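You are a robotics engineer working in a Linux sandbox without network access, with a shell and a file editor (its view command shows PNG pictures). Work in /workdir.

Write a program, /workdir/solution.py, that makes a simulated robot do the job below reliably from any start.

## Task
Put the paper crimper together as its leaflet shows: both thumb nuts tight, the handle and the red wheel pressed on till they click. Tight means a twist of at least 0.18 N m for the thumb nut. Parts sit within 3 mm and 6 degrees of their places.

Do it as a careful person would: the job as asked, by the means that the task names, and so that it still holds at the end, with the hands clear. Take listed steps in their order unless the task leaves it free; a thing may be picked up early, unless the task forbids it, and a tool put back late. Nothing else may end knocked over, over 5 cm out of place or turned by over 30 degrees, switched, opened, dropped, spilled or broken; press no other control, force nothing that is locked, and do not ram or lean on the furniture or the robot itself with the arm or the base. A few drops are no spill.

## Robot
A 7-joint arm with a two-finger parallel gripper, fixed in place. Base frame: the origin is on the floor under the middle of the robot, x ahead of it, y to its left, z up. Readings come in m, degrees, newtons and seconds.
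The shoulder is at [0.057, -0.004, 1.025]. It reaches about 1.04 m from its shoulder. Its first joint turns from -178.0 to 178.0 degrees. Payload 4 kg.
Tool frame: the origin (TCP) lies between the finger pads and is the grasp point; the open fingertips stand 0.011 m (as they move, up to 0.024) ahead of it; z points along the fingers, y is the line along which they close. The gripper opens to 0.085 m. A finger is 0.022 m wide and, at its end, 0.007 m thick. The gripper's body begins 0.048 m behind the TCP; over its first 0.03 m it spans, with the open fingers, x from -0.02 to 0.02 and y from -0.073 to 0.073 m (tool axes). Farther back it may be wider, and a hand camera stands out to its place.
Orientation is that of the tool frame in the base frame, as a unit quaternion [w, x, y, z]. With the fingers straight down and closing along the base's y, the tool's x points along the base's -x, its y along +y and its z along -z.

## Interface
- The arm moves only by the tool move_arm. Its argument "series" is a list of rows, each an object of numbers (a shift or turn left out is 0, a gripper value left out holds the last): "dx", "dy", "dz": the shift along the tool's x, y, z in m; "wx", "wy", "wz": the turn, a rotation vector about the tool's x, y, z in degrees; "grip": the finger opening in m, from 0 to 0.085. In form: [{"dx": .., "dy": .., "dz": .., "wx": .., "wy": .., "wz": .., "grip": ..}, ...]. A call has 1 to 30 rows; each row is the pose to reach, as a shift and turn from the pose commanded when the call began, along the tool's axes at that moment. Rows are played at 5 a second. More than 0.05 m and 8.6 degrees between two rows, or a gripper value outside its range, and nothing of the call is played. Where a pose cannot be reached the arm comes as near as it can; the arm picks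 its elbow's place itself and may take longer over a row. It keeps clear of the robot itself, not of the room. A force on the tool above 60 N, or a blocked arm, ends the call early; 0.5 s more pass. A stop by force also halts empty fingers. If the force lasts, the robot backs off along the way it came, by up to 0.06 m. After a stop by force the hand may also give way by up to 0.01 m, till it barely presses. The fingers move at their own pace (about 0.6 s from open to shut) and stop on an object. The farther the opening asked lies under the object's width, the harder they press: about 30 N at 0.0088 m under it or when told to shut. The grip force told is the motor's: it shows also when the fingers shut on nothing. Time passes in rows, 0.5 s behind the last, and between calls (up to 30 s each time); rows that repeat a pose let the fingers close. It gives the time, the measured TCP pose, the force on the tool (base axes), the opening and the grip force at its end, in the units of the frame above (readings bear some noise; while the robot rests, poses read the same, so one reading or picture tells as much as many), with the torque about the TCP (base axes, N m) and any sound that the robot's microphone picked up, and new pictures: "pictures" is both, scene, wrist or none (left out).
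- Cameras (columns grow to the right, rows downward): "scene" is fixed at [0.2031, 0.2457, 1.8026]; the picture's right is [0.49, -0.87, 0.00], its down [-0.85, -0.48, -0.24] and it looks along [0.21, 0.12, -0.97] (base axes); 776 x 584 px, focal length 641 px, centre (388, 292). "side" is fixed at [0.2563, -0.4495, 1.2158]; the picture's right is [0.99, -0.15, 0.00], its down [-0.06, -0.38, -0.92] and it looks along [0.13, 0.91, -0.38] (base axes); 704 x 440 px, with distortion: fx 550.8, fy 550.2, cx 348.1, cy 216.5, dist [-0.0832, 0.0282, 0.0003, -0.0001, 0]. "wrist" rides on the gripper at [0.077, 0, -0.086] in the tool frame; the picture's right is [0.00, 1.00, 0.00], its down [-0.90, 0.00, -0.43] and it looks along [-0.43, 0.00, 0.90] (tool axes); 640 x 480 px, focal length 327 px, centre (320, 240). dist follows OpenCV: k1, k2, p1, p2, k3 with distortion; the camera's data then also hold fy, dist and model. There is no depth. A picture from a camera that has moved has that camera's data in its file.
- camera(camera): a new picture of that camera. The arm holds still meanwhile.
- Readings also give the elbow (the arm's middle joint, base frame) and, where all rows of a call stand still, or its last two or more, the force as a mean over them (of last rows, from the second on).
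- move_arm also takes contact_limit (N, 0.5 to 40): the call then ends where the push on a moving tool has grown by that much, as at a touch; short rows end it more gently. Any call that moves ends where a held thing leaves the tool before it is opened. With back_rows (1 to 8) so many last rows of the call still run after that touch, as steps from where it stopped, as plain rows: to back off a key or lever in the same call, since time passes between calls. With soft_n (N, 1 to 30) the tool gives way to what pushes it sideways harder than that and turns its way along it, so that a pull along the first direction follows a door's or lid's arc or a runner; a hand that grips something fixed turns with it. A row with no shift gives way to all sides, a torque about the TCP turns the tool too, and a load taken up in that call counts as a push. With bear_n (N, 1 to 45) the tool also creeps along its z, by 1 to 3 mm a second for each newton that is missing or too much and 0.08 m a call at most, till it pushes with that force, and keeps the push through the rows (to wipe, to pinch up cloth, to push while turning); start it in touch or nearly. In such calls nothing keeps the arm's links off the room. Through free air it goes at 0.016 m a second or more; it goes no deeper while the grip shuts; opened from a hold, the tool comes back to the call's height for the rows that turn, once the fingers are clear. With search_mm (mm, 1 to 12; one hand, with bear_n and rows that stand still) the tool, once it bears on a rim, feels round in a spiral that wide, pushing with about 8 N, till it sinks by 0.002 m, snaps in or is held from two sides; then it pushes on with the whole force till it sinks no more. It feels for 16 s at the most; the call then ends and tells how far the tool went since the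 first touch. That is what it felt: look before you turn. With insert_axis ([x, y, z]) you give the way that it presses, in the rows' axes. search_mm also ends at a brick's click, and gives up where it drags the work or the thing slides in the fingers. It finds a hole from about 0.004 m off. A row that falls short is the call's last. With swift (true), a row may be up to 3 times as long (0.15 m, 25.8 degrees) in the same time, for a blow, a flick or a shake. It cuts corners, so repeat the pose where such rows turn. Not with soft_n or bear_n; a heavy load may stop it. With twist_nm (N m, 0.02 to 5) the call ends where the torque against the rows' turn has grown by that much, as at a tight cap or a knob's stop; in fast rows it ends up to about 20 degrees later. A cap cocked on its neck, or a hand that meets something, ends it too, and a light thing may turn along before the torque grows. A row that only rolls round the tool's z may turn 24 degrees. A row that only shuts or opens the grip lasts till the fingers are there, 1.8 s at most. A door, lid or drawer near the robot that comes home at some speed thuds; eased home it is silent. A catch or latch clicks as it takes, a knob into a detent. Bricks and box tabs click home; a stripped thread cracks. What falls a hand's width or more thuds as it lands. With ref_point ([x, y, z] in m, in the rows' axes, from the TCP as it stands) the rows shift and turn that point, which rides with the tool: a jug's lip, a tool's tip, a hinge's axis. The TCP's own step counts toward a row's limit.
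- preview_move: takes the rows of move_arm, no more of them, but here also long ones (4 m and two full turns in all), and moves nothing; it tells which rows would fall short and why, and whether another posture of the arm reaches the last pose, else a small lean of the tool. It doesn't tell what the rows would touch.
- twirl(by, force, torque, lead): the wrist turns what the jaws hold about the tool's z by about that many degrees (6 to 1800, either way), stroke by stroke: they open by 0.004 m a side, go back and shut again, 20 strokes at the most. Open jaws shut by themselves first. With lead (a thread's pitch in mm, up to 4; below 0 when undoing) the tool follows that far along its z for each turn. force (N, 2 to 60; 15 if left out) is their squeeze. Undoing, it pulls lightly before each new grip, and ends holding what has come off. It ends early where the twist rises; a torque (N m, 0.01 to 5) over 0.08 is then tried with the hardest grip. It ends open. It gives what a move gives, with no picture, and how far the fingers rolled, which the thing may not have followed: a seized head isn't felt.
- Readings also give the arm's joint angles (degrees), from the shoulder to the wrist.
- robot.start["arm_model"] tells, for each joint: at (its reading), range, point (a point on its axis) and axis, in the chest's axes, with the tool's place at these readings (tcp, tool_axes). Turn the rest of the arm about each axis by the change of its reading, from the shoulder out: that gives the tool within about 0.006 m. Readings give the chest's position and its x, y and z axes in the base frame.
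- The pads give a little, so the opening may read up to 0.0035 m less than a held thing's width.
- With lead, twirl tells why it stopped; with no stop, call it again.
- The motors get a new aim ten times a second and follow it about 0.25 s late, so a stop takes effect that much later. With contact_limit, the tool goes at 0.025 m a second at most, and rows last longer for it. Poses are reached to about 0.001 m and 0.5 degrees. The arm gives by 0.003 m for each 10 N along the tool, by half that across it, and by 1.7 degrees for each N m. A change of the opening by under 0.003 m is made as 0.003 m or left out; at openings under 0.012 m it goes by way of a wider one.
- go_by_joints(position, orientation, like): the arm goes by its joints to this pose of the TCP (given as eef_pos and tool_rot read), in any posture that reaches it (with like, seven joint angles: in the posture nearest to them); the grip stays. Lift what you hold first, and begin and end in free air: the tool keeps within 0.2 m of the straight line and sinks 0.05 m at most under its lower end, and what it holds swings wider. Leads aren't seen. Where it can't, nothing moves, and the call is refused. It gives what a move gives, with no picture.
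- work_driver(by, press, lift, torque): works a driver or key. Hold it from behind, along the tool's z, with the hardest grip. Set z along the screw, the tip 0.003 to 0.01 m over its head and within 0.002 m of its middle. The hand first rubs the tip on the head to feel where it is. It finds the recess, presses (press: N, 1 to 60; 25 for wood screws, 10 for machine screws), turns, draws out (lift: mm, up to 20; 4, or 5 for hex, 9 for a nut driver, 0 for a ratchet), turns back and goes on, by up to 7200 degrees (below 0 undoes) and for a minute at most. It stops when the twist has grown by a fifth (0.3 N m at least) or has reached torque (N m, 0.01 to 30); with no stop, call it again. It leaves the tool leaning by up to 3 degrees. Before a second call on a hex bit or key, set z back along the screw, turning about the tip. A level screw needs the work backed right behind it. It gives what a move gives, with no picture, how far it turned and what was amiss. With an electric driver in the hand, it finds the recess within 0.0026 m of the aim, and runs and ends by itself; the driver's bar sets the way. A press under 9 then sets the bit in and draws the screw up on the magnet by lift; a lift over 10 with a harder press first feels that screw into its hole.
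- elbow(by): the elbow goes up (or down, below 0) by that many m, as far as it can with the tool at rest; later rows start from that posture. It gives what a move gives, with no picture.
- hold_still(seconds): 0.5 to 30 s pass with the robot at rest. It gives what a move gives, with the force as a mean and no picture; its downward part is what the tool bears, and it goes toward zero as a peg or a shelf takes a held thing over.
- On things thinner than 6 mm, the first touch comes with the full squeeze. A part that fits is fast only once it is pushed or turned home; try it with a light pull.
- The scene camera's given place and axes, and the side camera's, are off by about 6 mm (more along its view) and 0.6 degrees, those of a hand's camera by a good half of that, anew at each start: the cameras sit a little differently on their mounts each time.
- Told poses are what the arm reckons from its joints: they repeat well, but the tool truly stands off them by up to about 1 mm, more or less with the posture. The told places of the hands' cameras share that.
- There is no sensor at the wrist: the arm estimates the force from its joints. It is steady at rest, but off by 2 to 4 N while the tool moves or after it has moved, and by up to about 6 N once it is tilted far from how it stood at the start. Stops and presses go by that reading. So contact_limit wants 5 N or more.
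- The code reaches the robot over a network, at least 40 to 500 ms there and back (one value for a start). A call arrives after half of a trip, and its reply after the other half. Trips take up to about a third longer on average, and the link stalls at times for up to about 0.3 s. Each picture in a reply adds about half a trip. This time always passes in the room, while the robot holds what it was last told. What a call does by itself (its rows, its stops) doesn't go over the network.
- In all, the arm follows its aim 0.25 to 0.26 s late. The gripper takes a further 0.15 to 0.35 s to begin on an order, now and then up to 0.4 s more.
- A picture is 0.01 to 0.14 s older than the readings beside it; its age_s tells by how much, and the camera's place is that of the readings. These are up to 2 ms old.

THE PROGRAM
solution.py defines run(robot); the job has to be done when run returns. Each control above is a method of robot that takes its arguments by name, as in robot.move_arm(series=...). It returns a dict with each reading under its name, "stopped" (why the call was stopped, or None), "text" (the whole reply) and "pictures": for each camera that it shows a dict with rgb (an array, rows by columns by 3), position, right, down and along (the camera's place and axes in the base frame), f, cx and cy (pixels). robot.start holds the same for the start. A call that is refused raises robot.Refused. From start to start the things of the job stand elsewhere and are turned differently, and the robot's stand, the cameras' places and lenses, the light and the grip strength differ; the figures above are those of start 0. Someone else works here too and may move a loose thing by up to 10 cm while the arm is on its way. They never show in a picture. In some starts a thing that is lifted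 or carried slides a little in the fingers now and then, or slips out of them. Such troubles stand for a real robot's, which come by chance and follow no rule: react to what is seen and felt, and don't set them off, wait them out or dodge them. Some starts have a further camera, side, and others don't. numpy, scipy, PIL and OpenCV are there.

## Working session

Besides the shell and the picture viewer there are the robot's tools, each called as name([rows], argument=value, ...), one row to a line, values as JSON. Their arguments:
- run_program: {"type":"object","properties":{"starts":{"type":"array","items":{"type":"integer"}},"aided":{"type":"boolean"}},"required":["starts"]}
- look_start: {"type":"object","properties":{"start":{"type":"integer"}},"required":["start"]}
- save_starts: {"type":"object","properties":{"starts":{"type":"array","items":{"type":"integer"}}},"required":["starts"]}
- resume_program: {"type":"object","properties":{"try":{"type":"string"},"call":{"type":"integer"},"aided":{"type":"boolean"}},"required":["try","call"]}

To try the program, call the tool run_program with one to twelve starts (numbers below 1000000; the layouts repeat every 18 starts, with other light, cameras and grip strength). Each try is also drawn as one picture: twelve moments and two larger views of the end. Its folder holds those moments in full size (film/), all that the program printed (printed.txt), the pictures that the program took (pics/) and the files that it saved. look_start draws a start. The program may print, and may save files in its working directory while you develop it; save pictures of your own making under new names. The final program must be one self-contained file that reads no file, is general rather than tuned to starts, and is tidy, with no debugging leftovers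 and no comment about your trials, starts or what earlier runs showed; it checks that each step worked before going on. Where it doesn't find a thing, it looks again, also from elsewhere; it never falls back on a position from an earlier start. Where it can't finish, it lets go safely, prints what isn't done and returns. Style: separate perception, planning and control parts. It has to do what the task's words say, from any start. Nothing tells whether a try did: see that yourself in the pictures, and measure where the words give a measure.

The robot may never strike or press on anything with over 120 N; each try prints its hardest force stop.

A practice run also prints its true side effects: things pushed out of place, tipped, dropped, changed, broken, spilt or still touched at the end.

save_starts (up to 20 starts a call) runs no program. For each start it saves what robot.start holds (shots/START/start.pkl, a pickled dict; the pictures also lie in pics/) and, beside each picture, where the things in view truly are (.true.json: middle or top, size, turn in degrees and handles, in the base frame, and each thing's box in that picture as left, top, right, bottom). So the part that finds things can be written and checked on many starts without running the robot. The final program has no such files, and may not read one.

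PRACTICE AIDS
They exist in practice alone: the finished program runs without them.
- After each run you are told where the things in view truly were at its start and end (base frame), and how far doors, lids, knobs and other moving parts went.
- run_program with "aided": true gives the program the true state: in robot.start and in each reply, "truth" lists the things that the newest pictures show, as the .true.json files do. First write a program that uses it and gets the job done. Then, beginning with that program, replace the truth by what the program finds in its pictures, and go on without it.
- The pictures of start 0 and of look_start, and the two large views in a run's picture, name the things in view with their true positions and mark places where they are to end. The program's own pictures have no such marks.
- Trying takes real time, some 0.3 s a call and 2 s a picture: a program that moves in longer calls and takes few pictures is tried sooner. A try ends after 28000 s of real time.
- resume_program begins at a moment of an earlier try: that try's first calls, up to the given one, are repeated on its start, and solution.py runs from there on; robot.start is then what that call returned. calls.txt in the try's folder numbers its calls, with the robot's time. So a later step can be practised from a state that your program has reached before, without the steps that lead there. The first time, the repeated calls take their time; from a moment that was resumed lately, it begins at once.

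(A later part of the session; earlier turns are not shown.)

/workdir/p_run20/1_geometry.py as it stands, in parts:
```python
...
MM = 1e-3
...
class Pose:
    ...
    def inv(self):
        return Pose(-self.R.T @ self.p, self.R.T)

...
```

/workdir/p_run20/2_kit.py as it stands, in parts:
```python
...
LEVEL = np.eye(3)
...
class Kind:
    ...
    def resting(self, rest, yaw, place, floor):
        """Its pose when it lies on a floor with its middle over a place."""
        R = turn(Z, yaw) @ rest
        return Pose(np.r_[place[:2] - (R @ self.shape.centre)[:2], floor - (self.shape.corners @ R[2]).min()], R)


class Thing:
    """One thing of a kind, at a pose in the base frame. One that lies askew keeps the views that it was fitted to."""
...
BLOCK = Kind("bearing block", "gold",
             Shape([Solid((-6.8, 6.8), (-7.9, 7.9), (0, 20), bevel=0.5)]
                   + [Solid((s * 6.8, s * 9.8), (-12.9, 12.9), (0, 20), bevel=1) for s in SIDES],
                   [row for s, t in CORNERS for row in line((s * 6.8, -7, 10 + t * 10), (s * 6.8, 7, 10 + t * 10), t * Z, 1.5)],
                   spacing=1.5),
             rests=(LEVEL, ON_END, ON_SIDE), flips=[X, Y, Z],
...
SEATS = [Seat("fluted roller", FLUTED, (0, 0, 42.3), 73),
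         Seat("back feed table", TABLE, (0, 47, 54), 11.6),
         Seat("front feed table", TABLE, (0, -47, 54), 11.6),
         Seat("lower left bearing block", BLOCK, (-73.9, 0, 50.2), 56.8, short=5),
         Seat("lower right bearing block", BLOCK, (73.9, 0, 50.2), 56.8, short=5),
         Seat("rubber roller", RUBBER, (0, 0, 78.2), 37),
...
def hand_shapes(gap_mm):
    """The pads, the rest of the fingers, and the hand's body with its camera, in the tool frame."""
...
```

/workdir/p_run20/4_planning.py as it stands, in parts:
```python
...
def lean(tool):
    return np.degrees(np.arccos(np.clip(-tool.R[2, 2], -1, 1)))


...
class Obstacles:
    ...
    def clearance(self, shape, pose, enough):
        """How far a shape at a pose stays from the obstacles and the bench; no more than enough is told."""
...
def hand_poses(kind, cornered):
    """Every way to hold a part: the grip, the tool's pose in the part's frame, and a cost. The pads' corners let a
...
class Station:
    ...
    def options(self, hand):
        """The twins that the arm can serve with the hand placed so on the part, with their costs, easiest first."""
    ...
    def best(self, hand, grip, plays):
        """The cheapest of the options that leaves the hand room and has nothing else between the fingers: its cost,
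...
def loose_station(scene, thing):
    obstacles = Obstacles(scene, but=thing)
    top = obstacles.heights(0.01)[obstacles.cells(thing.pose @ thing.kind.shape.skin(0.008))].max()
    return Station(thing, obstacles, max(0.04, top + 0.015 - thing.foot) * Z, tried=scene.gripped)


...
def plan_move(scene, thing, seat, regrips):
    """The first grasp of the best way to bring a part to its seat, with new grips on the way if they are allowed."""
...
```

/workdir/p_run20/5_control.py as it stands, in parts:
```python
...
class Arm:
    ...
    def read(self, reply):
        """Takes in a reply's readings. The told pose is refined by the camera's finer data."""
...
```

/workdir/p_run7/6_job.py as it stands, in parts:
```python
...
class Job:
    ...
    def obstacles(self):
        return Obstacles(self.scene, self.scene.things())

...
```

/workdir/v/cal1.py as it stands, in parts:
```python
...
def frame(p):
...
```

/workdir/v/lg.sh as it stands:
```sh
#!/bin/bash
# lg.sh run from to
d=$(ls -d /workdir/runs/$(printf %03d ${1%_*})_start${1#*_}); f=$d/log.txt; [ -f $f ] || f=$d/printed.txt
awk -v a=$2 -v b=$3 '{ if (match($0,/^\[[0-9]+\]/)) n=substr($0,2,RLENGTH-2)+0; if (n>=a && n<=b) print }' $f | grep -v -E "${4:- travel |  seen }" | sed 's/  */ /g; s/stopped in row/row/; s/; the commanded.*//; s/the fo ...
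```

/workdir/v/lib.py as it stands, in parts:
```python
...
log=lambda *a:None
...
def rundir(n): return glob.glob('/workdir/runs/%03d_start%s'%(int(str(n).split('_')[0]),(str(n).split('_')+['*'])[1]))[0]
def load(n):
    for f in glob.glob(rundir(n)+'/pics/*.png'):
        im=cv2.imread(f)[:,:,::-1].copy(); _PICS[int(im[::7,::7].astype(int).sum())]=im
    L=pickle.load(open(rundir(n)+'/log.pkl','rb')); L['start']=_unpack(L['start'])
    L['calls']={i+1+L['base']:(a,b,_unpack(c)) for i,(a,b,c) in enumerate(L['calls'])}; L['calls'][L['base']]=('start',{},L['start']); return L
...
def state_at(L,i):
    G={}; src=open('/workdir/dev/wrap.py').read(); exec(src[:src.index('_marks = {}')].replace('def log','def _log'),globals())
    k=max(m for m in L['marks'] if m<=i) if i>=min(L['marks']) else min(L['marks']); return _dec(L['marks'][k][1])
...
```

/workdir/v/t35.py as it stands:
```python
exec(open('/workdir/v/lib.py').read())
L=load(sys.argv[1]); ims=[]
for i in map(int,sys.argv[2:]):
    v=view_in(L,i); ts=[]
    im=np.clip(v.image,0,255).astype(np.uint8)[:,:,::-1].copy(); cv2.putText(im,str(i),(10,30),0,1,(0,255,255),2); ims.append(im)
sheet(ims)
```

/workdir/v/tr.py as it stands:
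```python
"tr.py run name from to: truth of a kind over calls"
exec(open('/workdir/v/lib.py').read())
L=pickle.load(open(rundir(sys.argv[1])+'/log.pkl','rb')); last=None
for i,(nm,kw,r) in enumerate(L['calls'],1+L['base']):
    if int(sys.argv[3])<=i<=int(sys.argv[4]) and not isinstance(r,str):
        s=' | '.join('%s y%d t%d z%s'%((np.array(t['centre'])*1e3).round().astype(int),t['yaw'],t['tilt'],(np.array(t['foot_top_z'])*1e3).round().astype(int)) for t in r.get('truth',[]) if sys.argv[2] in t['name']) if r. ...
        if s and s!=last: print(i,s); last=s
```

```bash
cd /workdir; for s in 306 307 308 309 310 311; do echo "## $s"; grep -E "FLIP|SETBACK|TROUBLE|grasp .* False False|cpu" runs/020_start$s/log.txt | cut -c1-110 | sed 's/False False lean//; s/  */ /g' | tr '\n' ';'; echo; done; cat /tmp/a3.txt | grep -c .; grep -E "NONE|LOOP" /tmp/a3.txt | tail -n +11
```

```text
## 306
[17] grasp 9.6202 29.9983 60.0 0.014;[27] FLIPPED back feed table [538.81 337.28 767.6 ] [ 0. 1. -0.];[49] grasp 9.824 60.0457 30.0 0.014;[66] grasp 8.5707 29.9873 60.0 0.0196;[74] FLIPPED lower left bearing block [552.8 327.02 757.98] [-0. -1. 0.];[120] grasp 11.024 60.0869 30.0 0.0196;[146] grasp 7.4235 29.9957 60.0 0.0263;[154] FLIPPED left thumb nut [495.3 241.69 758.28] [0. 1. 0.];[154] grasp 8.6412 30.1243 60.0 0.0263;[155] grasp 8.2747 59.925 30.0 0.0263;[156] grasp 9.2374 30.0254 60.0 0.0263;[157] grasp 8.095 59.8866 30.0 0.0263;[158] FLIPTROUBLE left thumb nut its pose stays unsure;[254] grasp 10.4406 30.055 60.0 0.0263;[281] NOFLIP carrying handle;[281] SETBACK it wasn't found [475.85 456.15 923.65];[305] grasp 5.0363 59.9554 30.0 0.047;[313] FLIPPED red wheel [538.32 253.97 767.88] [ 0. -1. 0.];[313] grasp 6.7219 30.1976 60.0 0.047;[322] FLIPPED red wheel [594.68 196.98 758.94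] [ 0. 0. -1.];[330] grasp 11.1617 60.0257 30.0 0.047;[354] end; cpu 565.0759;
## 307
[16] grasp 10.5758 29.9932 60.0 0.014;[25] FLIPPED back feed table [604.01 178.89 767.74] [ 0. 1. -0.];[46] grasp 9.298 60.0716 30.0 0.014;[63] grasp 11.0943 29.9859 60.0 0.0258;[71] FLIPPED lower left bearing block [460.14 206.54 754.31] [ 1. 0. -0.];[110] grasp 7.5514 15.0099 15.0 0.0258;[127] grasp 12.5884 60.2029 30.0 0.0258;[154] grasp 6.7576 29.998 60.0 0.0263;[162] FLIPPED left thumb nut [ 98.95 576.24 758.57] [-0. 1. -0.];[162] grasp 8.3108 29.7689 60.0 0.0263;[163] grasp 7.4006 59.9158 30.0 0.0263;[164] grasp 8.3842 30.0208 60.0 0.0263;[165] grasp 7.3951 59.9005 30.0 0.0263;[166] FLIPTROUBLE left thumb nut its pose stays unsure;[192] grasp 9.5622 60.032 30.0 0.0263;[217] grasp 0.6089 0.0223 0.0 0.07;[226] FLIPPED carrying handle [529.82 276.1 750.18] [-0. -1. -0.];[226] NOFLIP carrying handle;[234] grasp 12.6611 0.0504 0.0 0.07;[243] grasp 9.7232 29.6145 60.0 0.07;[268] grasp 5.0892 60.0077 30.0 0.047;[276] FLIPPED red wheel [501.4 221.88 767.25] [0. 1. 0.];[276] grasp 8.168 33.416 60.0 0.047;[277] grasp 6.6999 29.9949 60.0 0.047;[278] grasp 8.3285 33.293 60.0 0.047;[287] FLIPPED red wheel [572.3 235.92 758.27] [ 0. 0.01 -1. ];[296] grasp 11.3928 60.0526 30.0 0.047;[317] end; cpu 451.905;
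## 308
[17] grasp 8.6192 30.0052 60.0 0.014;[25] FLIPTROUBLE back feed table the feed table left the fingers;[58] SETBACK the bearing block left the fingers [480.31 362.97 904.66];[94] grasp 9.3505 29.9566 60.0 0.0258;[97] FLIPTROUBLE upper left bearing block it isn't between the fingers;[107] grasp 18.4196 16.1327 15.0 0.02;[115] grasp 4.1729 0.1214 0.0 0.0258;[132] grasp 12.3346 29.7824 60.0 0.0258;[155] SETBACK the bridge plate left the fingers [428.15 466.26 909.28];[217] SETBACK it can't be gripped [505.33 323.42 904.69];[234] grasp 7.2263 30.0015 60.0 0.0263;[242] FLIPPED left thumb nut [575.02 162.92 758.62] [ 0. 1. -0.01];[242] grasp 7.6352 59.6263 30.0 0.0263;[243] FLIPTROUBLE left thumb nut the arm stopped short (out of reach);[298] SETBACK it can't be gripped [381.33 500.79 925.53];[306] grasp 9.7233 60.0226 30.0 0.0263;[331] grasp 8.3339 29.9389 60.0 0.07;[339] FLIPPED carrying handle [602.63 164.55 751.17] [-0. -1. 0.];[339] grasp 6.5061 30.0753 60.0 0.07;[347] FLIPPED carrying handle [531.81 235.21 763.46] [ 0. -0. -1.];[355] grasp 19.3595 59.9311 30.0 0.07;[363] grasp 9.757 29.8139 60.0 0.07;[387] grasp 4.7764 59.9414 30.0 0.047;[395] FLIPPED red wheel [574.31 221.49 767.48] [ 0. -1. -0.];[458] end; cpu 1312.3747;
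## 309
[18] grasp 9.2915 30.0358 60.0 0.014;[28] FLIPPED back feed table [ 450.12 -231.82 767.56] [-0. -1. -0.01];[30] STOCKTROUBLE the arm stopped short (out of reach);[40] SETBACK it wasn't found [544.4 59.3 865.94];[68] grasp 10.1993 60.1658 30.0 0.014;[82] SETBACK it has slid too far in the fingers [437.82 -40.05 856.93];[102] grasp 8.9308 30.0094 60.0 0.0258;[108] FLIPTROUBLE lower left bearing block the bearing block left the fingers;[172] grasp 7.8237 30.0038 60.0 0.0263;[180] FLIPPED left thumb nut [ 450.81 -311.77 757.9 ] [-0. -1. -0.01];[207] grasp 10.8566 60.0001 30.0 0.0263;[234] grasp 0.5158 0.0649 0.0 0.07;[242] FLIPPED carrying handle [ 392.32 -350.47 751.28] [-0. -1. -0.];[242] NOFLIP carrying handle;[250] grasp 9.8764 30.0444 60.0 0.07;[272] grasp 5.3002 60.0347 30.0 0.047;[280] FLIPPED red wheel [ 391.97 -350.62 766.99] [-0. -1. 0.];[280] NOFLIP red wheel;[336] end; cpu 426.1801;
## 310
[18] grasp 9.3094 30.0297 60.0 0.014;[28] FLIPPED back feed table [502.53 293.68 768.96] [-0.01 -1. -0. ];[46] SETBACK the fingers met something [661.45 321.47 784.81];[64] grasp 9.7715 59.8554 30.0 0.014;[111] grasp 6.0976 30.0022 60.0 0.0196;[119] FLIPPED upper left bearing block [599.69 137.14 759.9 ] [ 0. -1. 0.01];[136] grasp 9.4526 60.049 30.0 0.0196;[162] grasp 7.0953 29.9906 60.0 0.0263;[170] FLIPPED left thumb nut [601.32 138.29 758.32] [ 0. 1. -0.];[195] grasp 10.0502 60.0166 30.0 0.0263;[222] grasp 0.577 0.047 0.0 0.07;[230] FLIPPED carrying handle [572.51 304.56 751.56] [ 0. -1. 0.];[230] NOFLIP carrying handle;[238] grasp 12.4158 0.03 0.0 0.07;[246] grasp 9.3167 29.9689 60.0 0.07;[270] grasp 4.7651 60.0406 30.0 0.047;[279] FLIPPED red wheel [558.3 180.49 767.99] [ 0. 1. -0.];[338] end; cpu 396.0041;
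## 311
[16] grasp 11.1434 30.0208 60.0 0.014;[25] FLIPPED back feed table [481.62 413.28 769.77] [-0. -1. -0.01];[46] grasp 9.6471 59.9854 30.0 0.014;[91] NOFLIP upper left bearing block;[107] SETBACK the bearing block left the fingers [469.81 30.15 918.31];[115] SETBACK it can't be gripped [416.64 -9.08 828.26];[123] SETBACK it can't be gripped [417.15 -8.57 829.43];[187] SETBACK it can't be gripped [420.51 -45.16 894.83];[225] SETBACK it can't be gripped [543.86 118.52 882.95];[291] grasp 13.8763 59.9751 30.0 0.0258;[292] SETBACK it isn't where it was [ 496.79 -437.9 833.32];[328] SETBACK it can't be gripped [537.51 37.42 891.6 ];[399] SETBACK it can't be gripped [422.12 -43.84 894.27];[401] end; cpu 2196.7034;
105
81 11 rubber roller rest 0 [-122.   16.   18.] floor 0 91 ['NONE'] 132s
85 4 fluted roller rest 0 [-11.  12.  30.] floor 12 79 ['NONE'] 41s
91 5 lower left bearing block rest 2 [-40. -32.  25.] floor 12 31 ['NONE'] 183s
102 17 front feed table rest 2 [112. -16.  23.] floor 0 -94 ['NONE'] 98s
103 1 lower right bearing block rest 0 [ 15. -57.  22.] floor 12 -49 ['NONE'] 93s
```

View /workdir/runs/020_start311/film.png

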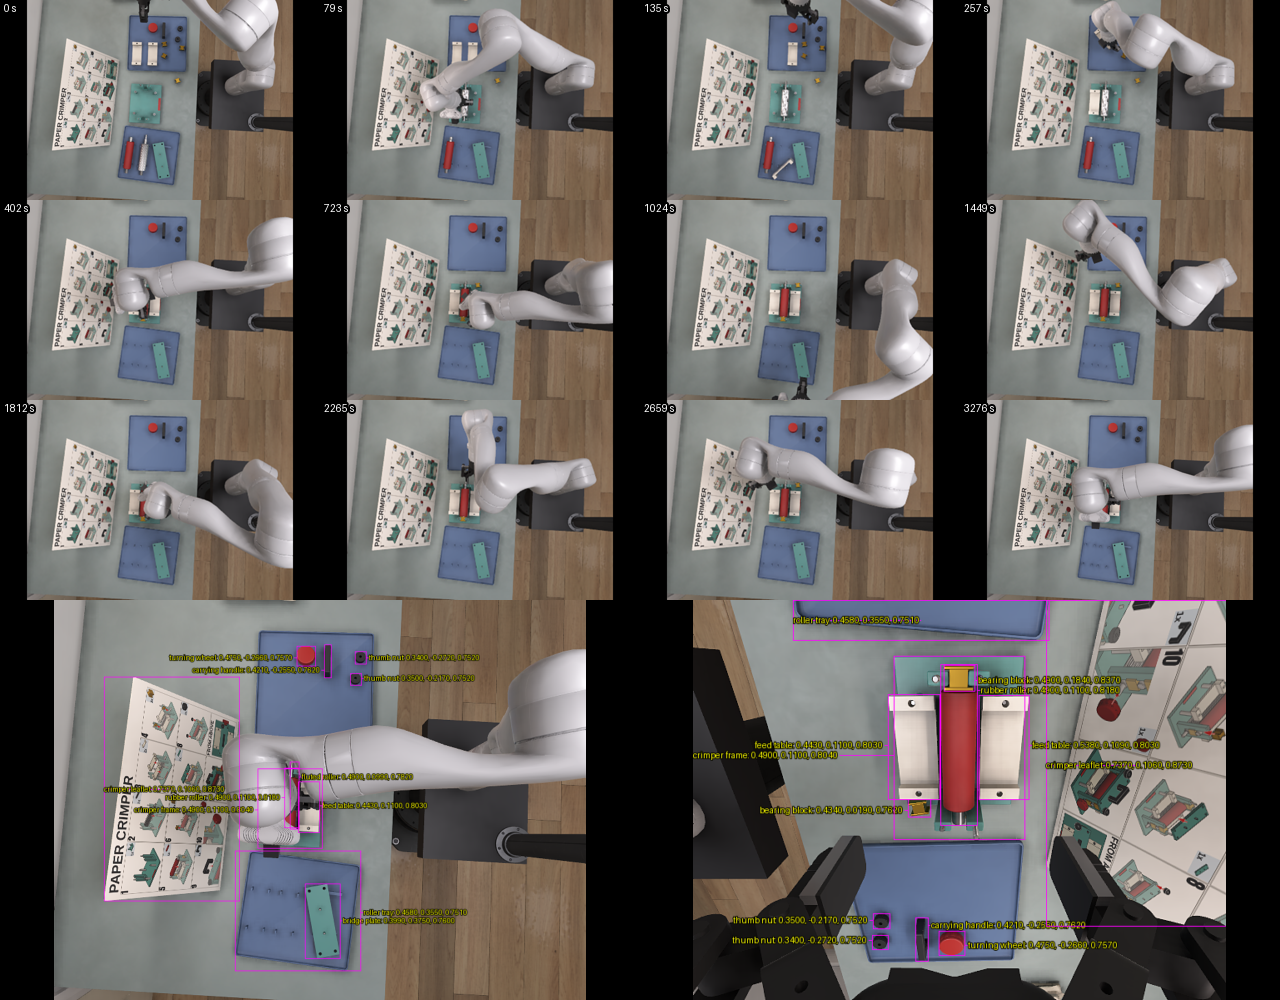

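```bash
cd /workdir && v/lg.sh 20_311 100 126 'travel|seen (fit|roll|carr|turn|thumb|bridge)'; python3 v/tr.py 20_311 "bearing block" 104 112 | tail -3; python3 - <<'EOF'
exec(open('/workdir/v/lib.py').read())
L=pickle.load(open(rundir('20_311')+'/log.pkl','rb')); print({k:v[0] for k,v in L['marks'].items() if 100<k<130})
EOF
```

```text
[100] seated 0.7656 True [-0.14 0.27 -0.12]
[100] ===== upper right bearing block 378.1 [23.0, 39.1, 6.4, 77.8, -8.7, 77.3, -14.7]
[100] grasp 4.0265 True False lean 0.0214 0.0446 0.0196
[101] hover bearing block [339.14 -10.85 750.03] 0.8771 0.0005 0.5038 0
[103] down [ 0.7 0.29 -0.47] [ 0.39 0.34 -0.17] 0.9307
[103] both [-0.57 -0.14 -1.65]
[105] closed 0.0204 41.2 [-0.7 0.2 0.5]
[106] ===== upper right bearing block held 391.5 [1.1, 22.7, 4.3, 135.3, -4.1, 22.3, 28.2]
[107] STOP move_arm row 8: the held thing left the tool
[107] ! heard: thud
[107] SETBACK the bearing block left the fingers [469.81 30.15 918.31]
[107] ===== upper right bearing block setback 393.6 [11.4, 22.5, 10.1, 103.9, -4.7, 54.6, 3.5]
[113] frame [489.11 109.81 739.84] -90.0545 mount [-1.13 1.49 -3.66 5.42 -7.87 1.13] 0.8151
[113] seen bearing block [430.7 18.3 750.07] 98 [-0. -0. 1.] 0.84
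[113] inspect [430.7 18.3 750.07] 98.3132
[115] flat [433.88 19.51 760.83] 98.3214 [0. 0. 1.] 0.9074
[115] ===== upper right bearing block 441.6 [-3.0, 26.4, -1.7, 120.7, 1.4, 33.0, 63.0]
[115] SETBACK it can't be gripped [416.64 -9.08 828.26]
[115] ===== upper right bearing block setback 441.6 [-3.0, 26.4, -1.7, 120.7, 1.4, 33.0, 63.0]
[121] frame [489.12 109.58 739.51] -89.9831 mount [-1.14 1.49 -3.65 5.39 -7.82 1.11] 0.8435
[121] seen bearing block [430.73 18.36 750.08] 99 [-0. -0. 1.] 0.87
[121] inspect [430.73 18.36 750.08] 99.4779
[123] flat [433.91 19.54 760.88] 98.0768 [0. 0. 1.] 0.8731
[123] ===== upper right bearing block 520.5 [-1.6, 26.2, 0.0, 120.7, -0.1, 32.9, 64.3]
[123] SETBACK it can't be gripped [417.15 -8.57 829.43]
[123] ===== upper right bearing block setback 520.5 [-1.6, 26.2, 0.0, 120.7, -0.1, 32.9, 64.3]
105 [340 -11 750] y-68 t0 z[740 761] | [490 184 800] y-90 t1 z[790 811] | [490 184 837] y-90 t0 z[826 847] | [490  36 800] y89 t0 z[790 810]
107 [434  19 762] y-82 t0 z[752 772] | [490 184 800] y-90 t1 z[790 811] | [490 184 837] y-90 t0 z[826 847] | [490  36 800] y89 t0 z[790 810]
{106: 'upper right bearing block held', 107: 'upper right bearing block setback', 115: 'upper right bearing block setback', 123: 'upper right bearing block setback'}
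```

```bash
cd /workdir && cat > v/t38.py <<'EOF'
exec(open('/workdir/v/lib.py').read())
import collections
def table(sc,th,seat,full=True):
    src=loose_station(sc,th); print(th.centre,th.pose.R[2],src.back,(sc.frame.pose.inv()@th.centre*1e3).round())
    res=collections.defaultdict(lambda:[0,0,0,np.full(3,-99.)])
    for grip,hand,cost in hand_poses(th.kind,True):
        for c,tw in src.options(hand):
            tool=tw@hand; zf=sc.frame.pose.R.T@tool.R[:,2]; k=(round(grip.width*1e3),round(lean(tool)/5)*5*(1 if tool.R[2,0]>0 else -1),round(np.degrees(np.arctan2(-zf[1],-zf[0]))/45)*45*(lean(tool)>3)); res[k][0]+=1
            room=np.array([src.obstacles.clearance(s,tool,.02)*1e3 for s in hand_shapes(round(grip.width*1e3+10))])
            if (room-(1.2,2.5,6)).min()>(res[k][3]-(1.2,2.5,6)).min(): res[k][3]=room
            res[k][1]+=bool((room>=(1.2,2.5,6)).all())
        if src.options(hand): res[k][2]+=src.best(hand,grip,(9*MM,5*MM))[0]<np.inf
    for k in sorted(res):
        if (res[k][3]-(1.2,2.5,6)).min()>-8: print(k,*res[k][:3],res[k][3].round(1))
    if full: t0=time.time(); g=plan_move(sc,th,seat,True); print(g and (g.cost,g.direct,lean(g.source@g.hand)),time.time()-t0)
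if __name__=='__main__':
    L=load('20_311'); d,a=state_at(L,107); sc=d['scene']; seat=SEATS[len(sc.seated)]
    th=Thing(BLOCK,BLOCK.resting(LEVEL,98.3,np.array([.4339,.0195]),.7509)); sc.loose.append(th)
    table(sc,th,seat,len(sys.argv)>1)
EOF
OMP_NUM_THREADS=1 python3 v/t38.py
```

```text
[0.43 0.02 0.76] [0. 0. 1.] [0.   0.   0.04] [ 91. -56.  21.]
(26, -45, np.int64(0)) 36 0 0 [5.1 0.5 1.5]
(26, -30, np.int64(0)) 36 0 0 [ 3.1  1.  20. ]
(26, -15, np.int64(0)) 36 0 0 [5.1 2.  6.2]
(26, 15, np.int64(0)) 36 0 0 [5.1 2.  6.2]
(26, 30, np.int64(0)) 36 0 0 [ 3.1  1.  20. ]
(26, 45, np.int64(0)) 36 0 0 [ 0.3  0.5 20. ]
(26, 60, np.int64(0)) 36 0 4 [ 5.   2.2 20. ]
```

```bash
cd /workdir && X='travel|seen (fit|roll|carr|turn|thumb|bear|rubb|feed)|=====|flat .0'; v/lg.sh 20_308 150 226 "$X" | awk '/inspect/{printf "%s ", $0; next} {print}' | cut -c1-150 | (head -22; echo ...; tail -18); python3 v/tr.py 20_308 "bridge plate" 150 226
```

```text
[150] hover bridge plate [166.12 557.78 760.54] 0.957 0.0001 0.089 0
[152] down [-0.23 -0.22 -0.05] [ 0.23 0.14 -0.1 ] 0.9667
[152] both [0.14 0.09 0.01]
[153] closed 0.054 37.1 [-0.6 -0.3 2.4]
[155] STOP move_arm row 12: the held thing left the tool
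[155] SETBACK the bridge plate left the fingers [428.15 466.26 909.28]
[161] frame [446.25 461.12 739.99] -44.9812 mount [ 0.81 -2.22 -1.33 -1.09 -0.81 -3.78] 0.8256
[161] seen bridge plate [508.27 548.23 748.49] 123 [0. 0. 1.] 0.61
[161] inspect [508.27 548.23 748.49] 122.8902 [163] askew [504.99 548.99 771.92] 121.2657 [-0.26 -0.01 0.97] 0.5689
[165] guide 0.37 [ 0.02 -0.9 -2.6 ]
[167] inspect [501.15 576.49 747. ] 126.0 [169] askew [506.73 551.84 792.16] 122.452 [-0.38 0.01 0.93] 0.5237
[169] inspect [495.26 561.84 801. ] 120.0 [171] flat [504.99 545.32 748.24] 120.3188 [-0. -0. 1.] 0.0266
[171] askew [503.2 557.38 791.67] 122.7017 [-0.37 0.2 0.91] 0.6024
[171] inspect [509.03 522.8 795. ] 132.0 [173] askew [510.65 538.62 799.58] 123.9334 [-0.33 -0.05 -0.94] 0.4783
[175] inspect [529.45 544.73 759. ] 144.0 [177] askew [502.25 555.33 787.26] 123.3458 [-0.35 -0.14 0.93] 0.3678
[177] inspect [520.61 562.47 762. ] 132.0 [179] askew [513.53 546.22 779.12] 123.7685 [-0.08 -0.76 -0.65] 0.2059
[179] inspect [460.27 538.08 819. ] 156.0 [181] askew [471.99 522.17 821.1 ] 160.4696 [-0.49 0.5 0.71] 0.3455
[183] inspect [492.26 402.03 747. ] 42.0 [185] askew [487.97 407.18 753.8 ] 44.7287 [-0. 0.06 1. ] 0.3323
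[185] inspect [518.4 429.75 765. ] 42.0 [187] flat [488.3 405.96 768.71] 44.5931 [ 0. -0. 1.] 0.2487
[187] askew [503.9 423.65 757.19] 45.0614 [-0.05 0.02 1. ] 0.3417
[187] inspect [514.65 444.64 747. ] 60.0 [189] flat [487.37 407.08 760.17] 44.7426 [ 0. -0. 1.] 0.2493
[189] askew [515.45 466.55 765.44] 49.7676 [0.01 0.05 1. ] 0.1406
...
150 [166 556 760] y102 t0 z[752 769]
153 [165 556 760] y102 t0 z[752 769]
155 [473 530 819] y105 t27 z[786 853]
157 [503 554 784] y123 t25 z[740 827]
```

```bash
cd /workdir && v/lg.sh 20_306 154 166 'seen (fit|roll|carr|turn)|====='|cut -c1-140; python3 v/tr.py 20_306 "thumb nut" 154 166;  v/lg.sh 20_308 242 244 'seen'; v/lg.sh 20_309 28 31 'seen'; grep -h "out of reach" runs/020_start30[89]/log.txt | cut -c1-400
```

```text
[154] FLIPPED left thumb nut [495.3 241.69 758.28] [0. 1. 0.]
[154] grasp 8.6412 False False lean 30.1243 60.0 0.0263
[155] travel [ 23.5 49.5 21. 79.3 -40.1 78.2 -35. ] [ 12.28 48.95 0. 77.97 -26.33 72.35 -45.26] [0.82 0.43]
[155] hover thumb nut [494.63 249.01 756.43] 0.7901 0.0223 179.1699 0
[155] grasp 8.2747 False False lean 59.925 30.0 0.0263
[156] travel [ 95. 70.2 58.4 94.3 5.8 49.3 -107. ] [ 62.75 55.77 0. 92.39 58.44 73.88 -148.7 ] [1.26 0.19]
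[156] hover thumb nut [498.11 244.5 756.54] 0.8318 0.0217 179.0269 0
[156] grasp 9.2374 False False lean 30.0254 60.0 0.0263
[157] travel [ 22.8 50.3 19.5 77.6 -39.2 78.5 -36.2] [ 12.52 49.38 0. 77.33 -26.36 72.34 -45.34] [1.21 0.25]
[157] hover thumb nut [494.99 248.39 756.33] 0.8019 0.021 179.7078 0
[157] grasp 8.095 False False lean 59.8866 30.0 0.0263
[158] travel [ 95. 69.7 57.9 94.9 6.9 48.6 -107.3] [ 62.79 55.49 0. 93.21 59.06 73.27 -149. ] [1.02 0.19]
[158] hover thumb nut [498.04 244.54 756.54] 0.8345 0.0209 179.6822 0
[158] FLIPTROUBLE left thumb nut its pose stays unsure
[161] posture [71.7, 11.4, 1.5, 83.5, -0.4, 85.2, -147.1] [ 70.72 11.4 0. 83.7 0. 84.89 -147.75] (0.00011844095271153282, 0.1625390006265743
[163] travel [ 40.7 49.1 -37.3 50.3 27.3 87.6 76.2] [54.52 44.43 0. 51.7 0. 83.87 90.23] [1.43 0.16]
[164] travel [ 47.3 45.1 -18.2 52.6 13. 83.8 -7.1] [54.74 44.02 0. 52.49 -0. 83.49 -0. ] [0.87 0.17]
[165] travel [ 54.8 44.2 -0.4 52. 0.3 83.4 -90.3] [ 54.97 44.43 0. 51.7 -0. 83.87 -90.23] [1.37 0.33]
[166] travel [ 62.3 50.6 -7.1 40.4 -9.6 87.8 -96.4] [ 64.66 50.13 0. 40.87 -14.96 87.83 -94.25] [0.84 0.39]
155 [498 245 757] y-135 t90 z[741 774] | [565 105 752] y-174 t0 z[744 760]
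[242] FLIPPED left thumb nut [575.02 162.92 758.62] [ 0. 1. -0.01]
[242] grasp 7.6352 False False lean 59.6263 30.0 0.0263
[243] ! out of reach, approached as far as the arm can: row 16 (row 16: joint 6 at its end (1 is at the shoulder); short by 0.003 m and 9.0 degrees)
[243] FLIPTROUBLE left thumb nut the arm stopped short (out of reach)
[244] ! out of reach, approached as far as the arm can: row 5 (row 5: joint 6 at its end (1 is at the shoulder); short by 0.016 m and 1.0 degrees)
[28] FLIPPED back feed table [ 450.12 -231.82 767.56] [-0. -1. -0.01]
[28] ===== flipped 130.4 [-81.6, 86.9, -73.0, 61.9, 23.3, 101.1, 113.0]
[30] ! out of reach, approached as far as the arm can: row 6 (row 6: joint 6 at its end (1 is at the shoulder); short by 0.005 m and 0.0 degrees)
[30] STOCKTROUBLE the arm stopped short (out of reach)
[30] ===== back feed table 134.9 [-78.7, 66.2, -76.5, 50.8, 4.1, 117.8, 101.1]
[30] grasp 1.5758 True False lean 0.0462 0.1746 0.014
[243]   ! out of reach, approached as far as the arm can: row 16 (row 16: joint 6 at its end (1 is at the shoulder); short by 0.003 m and 9.0 degrees)
[243] FLIPTROUBLE left thumb nut the arm stopped short (out of reach)
[244]   ! out of reach, approached as far as the arm can: row 5 (row 5: joint 6 at its end (1 is at the shoulder); short by 0.016 m and 1.0 degrees)
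[30]   ! out of reach, approached as far as the arm can: row 6 (row 6: joint 6 at its end (1 is at the shoulder); short by 0.005 m and 0.0 degrees)
[30] STOCKTROUBLE the arm stopped short (out of reach)
```

```bash
cd /workdir && python3 v/t35.py 20_308 162 163 166 167 170 171; v/lg.sh 20_308 217 232 'travel|seen (fit|roll|carr|turn|thumb|bear|rubb|feed)|=====' | cut -c1-150; v/lg.sh 20_308 238 244 'seen|=====';  v/lg.sh 20_309 24 30 'seen|====='; python3 v/tr.py 20_308 "bridge plate" 217 232
```

```text
[217] flat [0. 0. 8.25] 0.0 [0. 0. 1.] 0.0
[217] askew [502.2 343.68 766.77] 135.2116 [0.01 0.02 1. ] 0.0821
[217] SETBACK it can't be gripped [505.33 323.42 904.69]
[223] frame [446.31 460.91 740.07] -45.0738 mount [ 0.81 -2.22 -1.32 -1.09 -0.83 -3.81] 0.7726
[223] seen bridge plate [508.67 548.36 748.47] 123 [0. 0. 1.] 0.6
[223] inspect [508.67 548.36 748.47] 122.9745
[225] flat [0. 0. 8.25] 0.0 [0. 0. 1.] 0.0
[225] askew [503.82 554.97 783.92] 123.1377 [-0.42 0.03 0.91] 0.9408
[225] grasp 12.3668 True False lean 19.9901 45.0 0.054
[226] hover bridge plate [503.89 554.86 783.46] 0.9404 0.0005 0.2714 3
[228] down [0.56 1.11 0.12] [ 0.22 0. -0.05] 0.9155
[228] both [ 0.01 0.1 -0.24]
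[229] closed 0.054 37.0 [-1.3 -1.8 0.4]
[231] load bridge plate [ 0.04 -0.02 0.07] SLID [ 0.01 -0.09 0.03] [-0.14 2.54 0.2 ] q [0.91 0.46 0.88]
[231] align [447.09 460.15 739.95] -45.1463 0.7467 [ 1.21 -0.38 -15.24] 2.9043 [ 0.5 0.2 -0.1]
[232] load bridge plate [ 0.06 -0.11 0.11] slide [-0.03 0.05 0.01] [ 0.08 0.03 -0.04] q [0.91 0.89 0.89]
[232] align [447.23 460.16 740.19] -45.1196 0.8068 [-0.16 -0.28 0.83] 0.1912 [-1.2 -0.6 -0.7]
[238] closed 0.0269 36.7 [-0.5 1.3 3. ]
[240] travel [-20.5 62.7 -11. 87.3 -54.6 64.4 143.9] [-13.93 61.8 0. 87.63 -62.66 70.97 148.51] [0.23 0.28]
[242] FLIPPED left thumb nut [575.02 162.92 758.62] [ 0. 1. -0.01]
[242] grasp 7.6352 False False lean 59.6263 30.0 0.0263
[243] ! out of reach, approached as far as the arm can: row 16 (row 16: joint 6 at its end (1 is at the shoulder); short by 0.003 m and 9.0 degrees)
[243] FLIPTROUBLE left thumb nut the arm stopped short (out of reach)
[244] ! out of reach, approached as far as the arm can: row 5 (row 5: joint 6 at its end (1 is at the shoulder); short by 0.016 m and 1.0 degrees)
[26] travel [-81.2 88.1 -71.6 61.5 24.1 100.2 114.2] [-57.16 68.78 0. 62.73 -28.88 102.61 155.66] [0.18 0.19]
[28] FLIPPED back feed table [ 450.12 -231.82 767.56] [-0. -1. -0.01]
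[30] ! out of reach, approached as far as the arm can: row 6 (row 6: joint 6 at its end (1 is at the shoulder); short by 0.005 m and 0.0 degrees)
[30] STOCKTROUBLE the arm stopped short (out of reach)
[30] grasp 1.5758 True False lean 0.0462 0.1746 0.014
217 [503 554 784] y123 t25 z[740 827]
229 [503 555 783] y123 t25 z[740 827]
231 [445 460 894] y135 t3 z[881 907]
232 [446 460 882] y135 t0 z[873 890]
```

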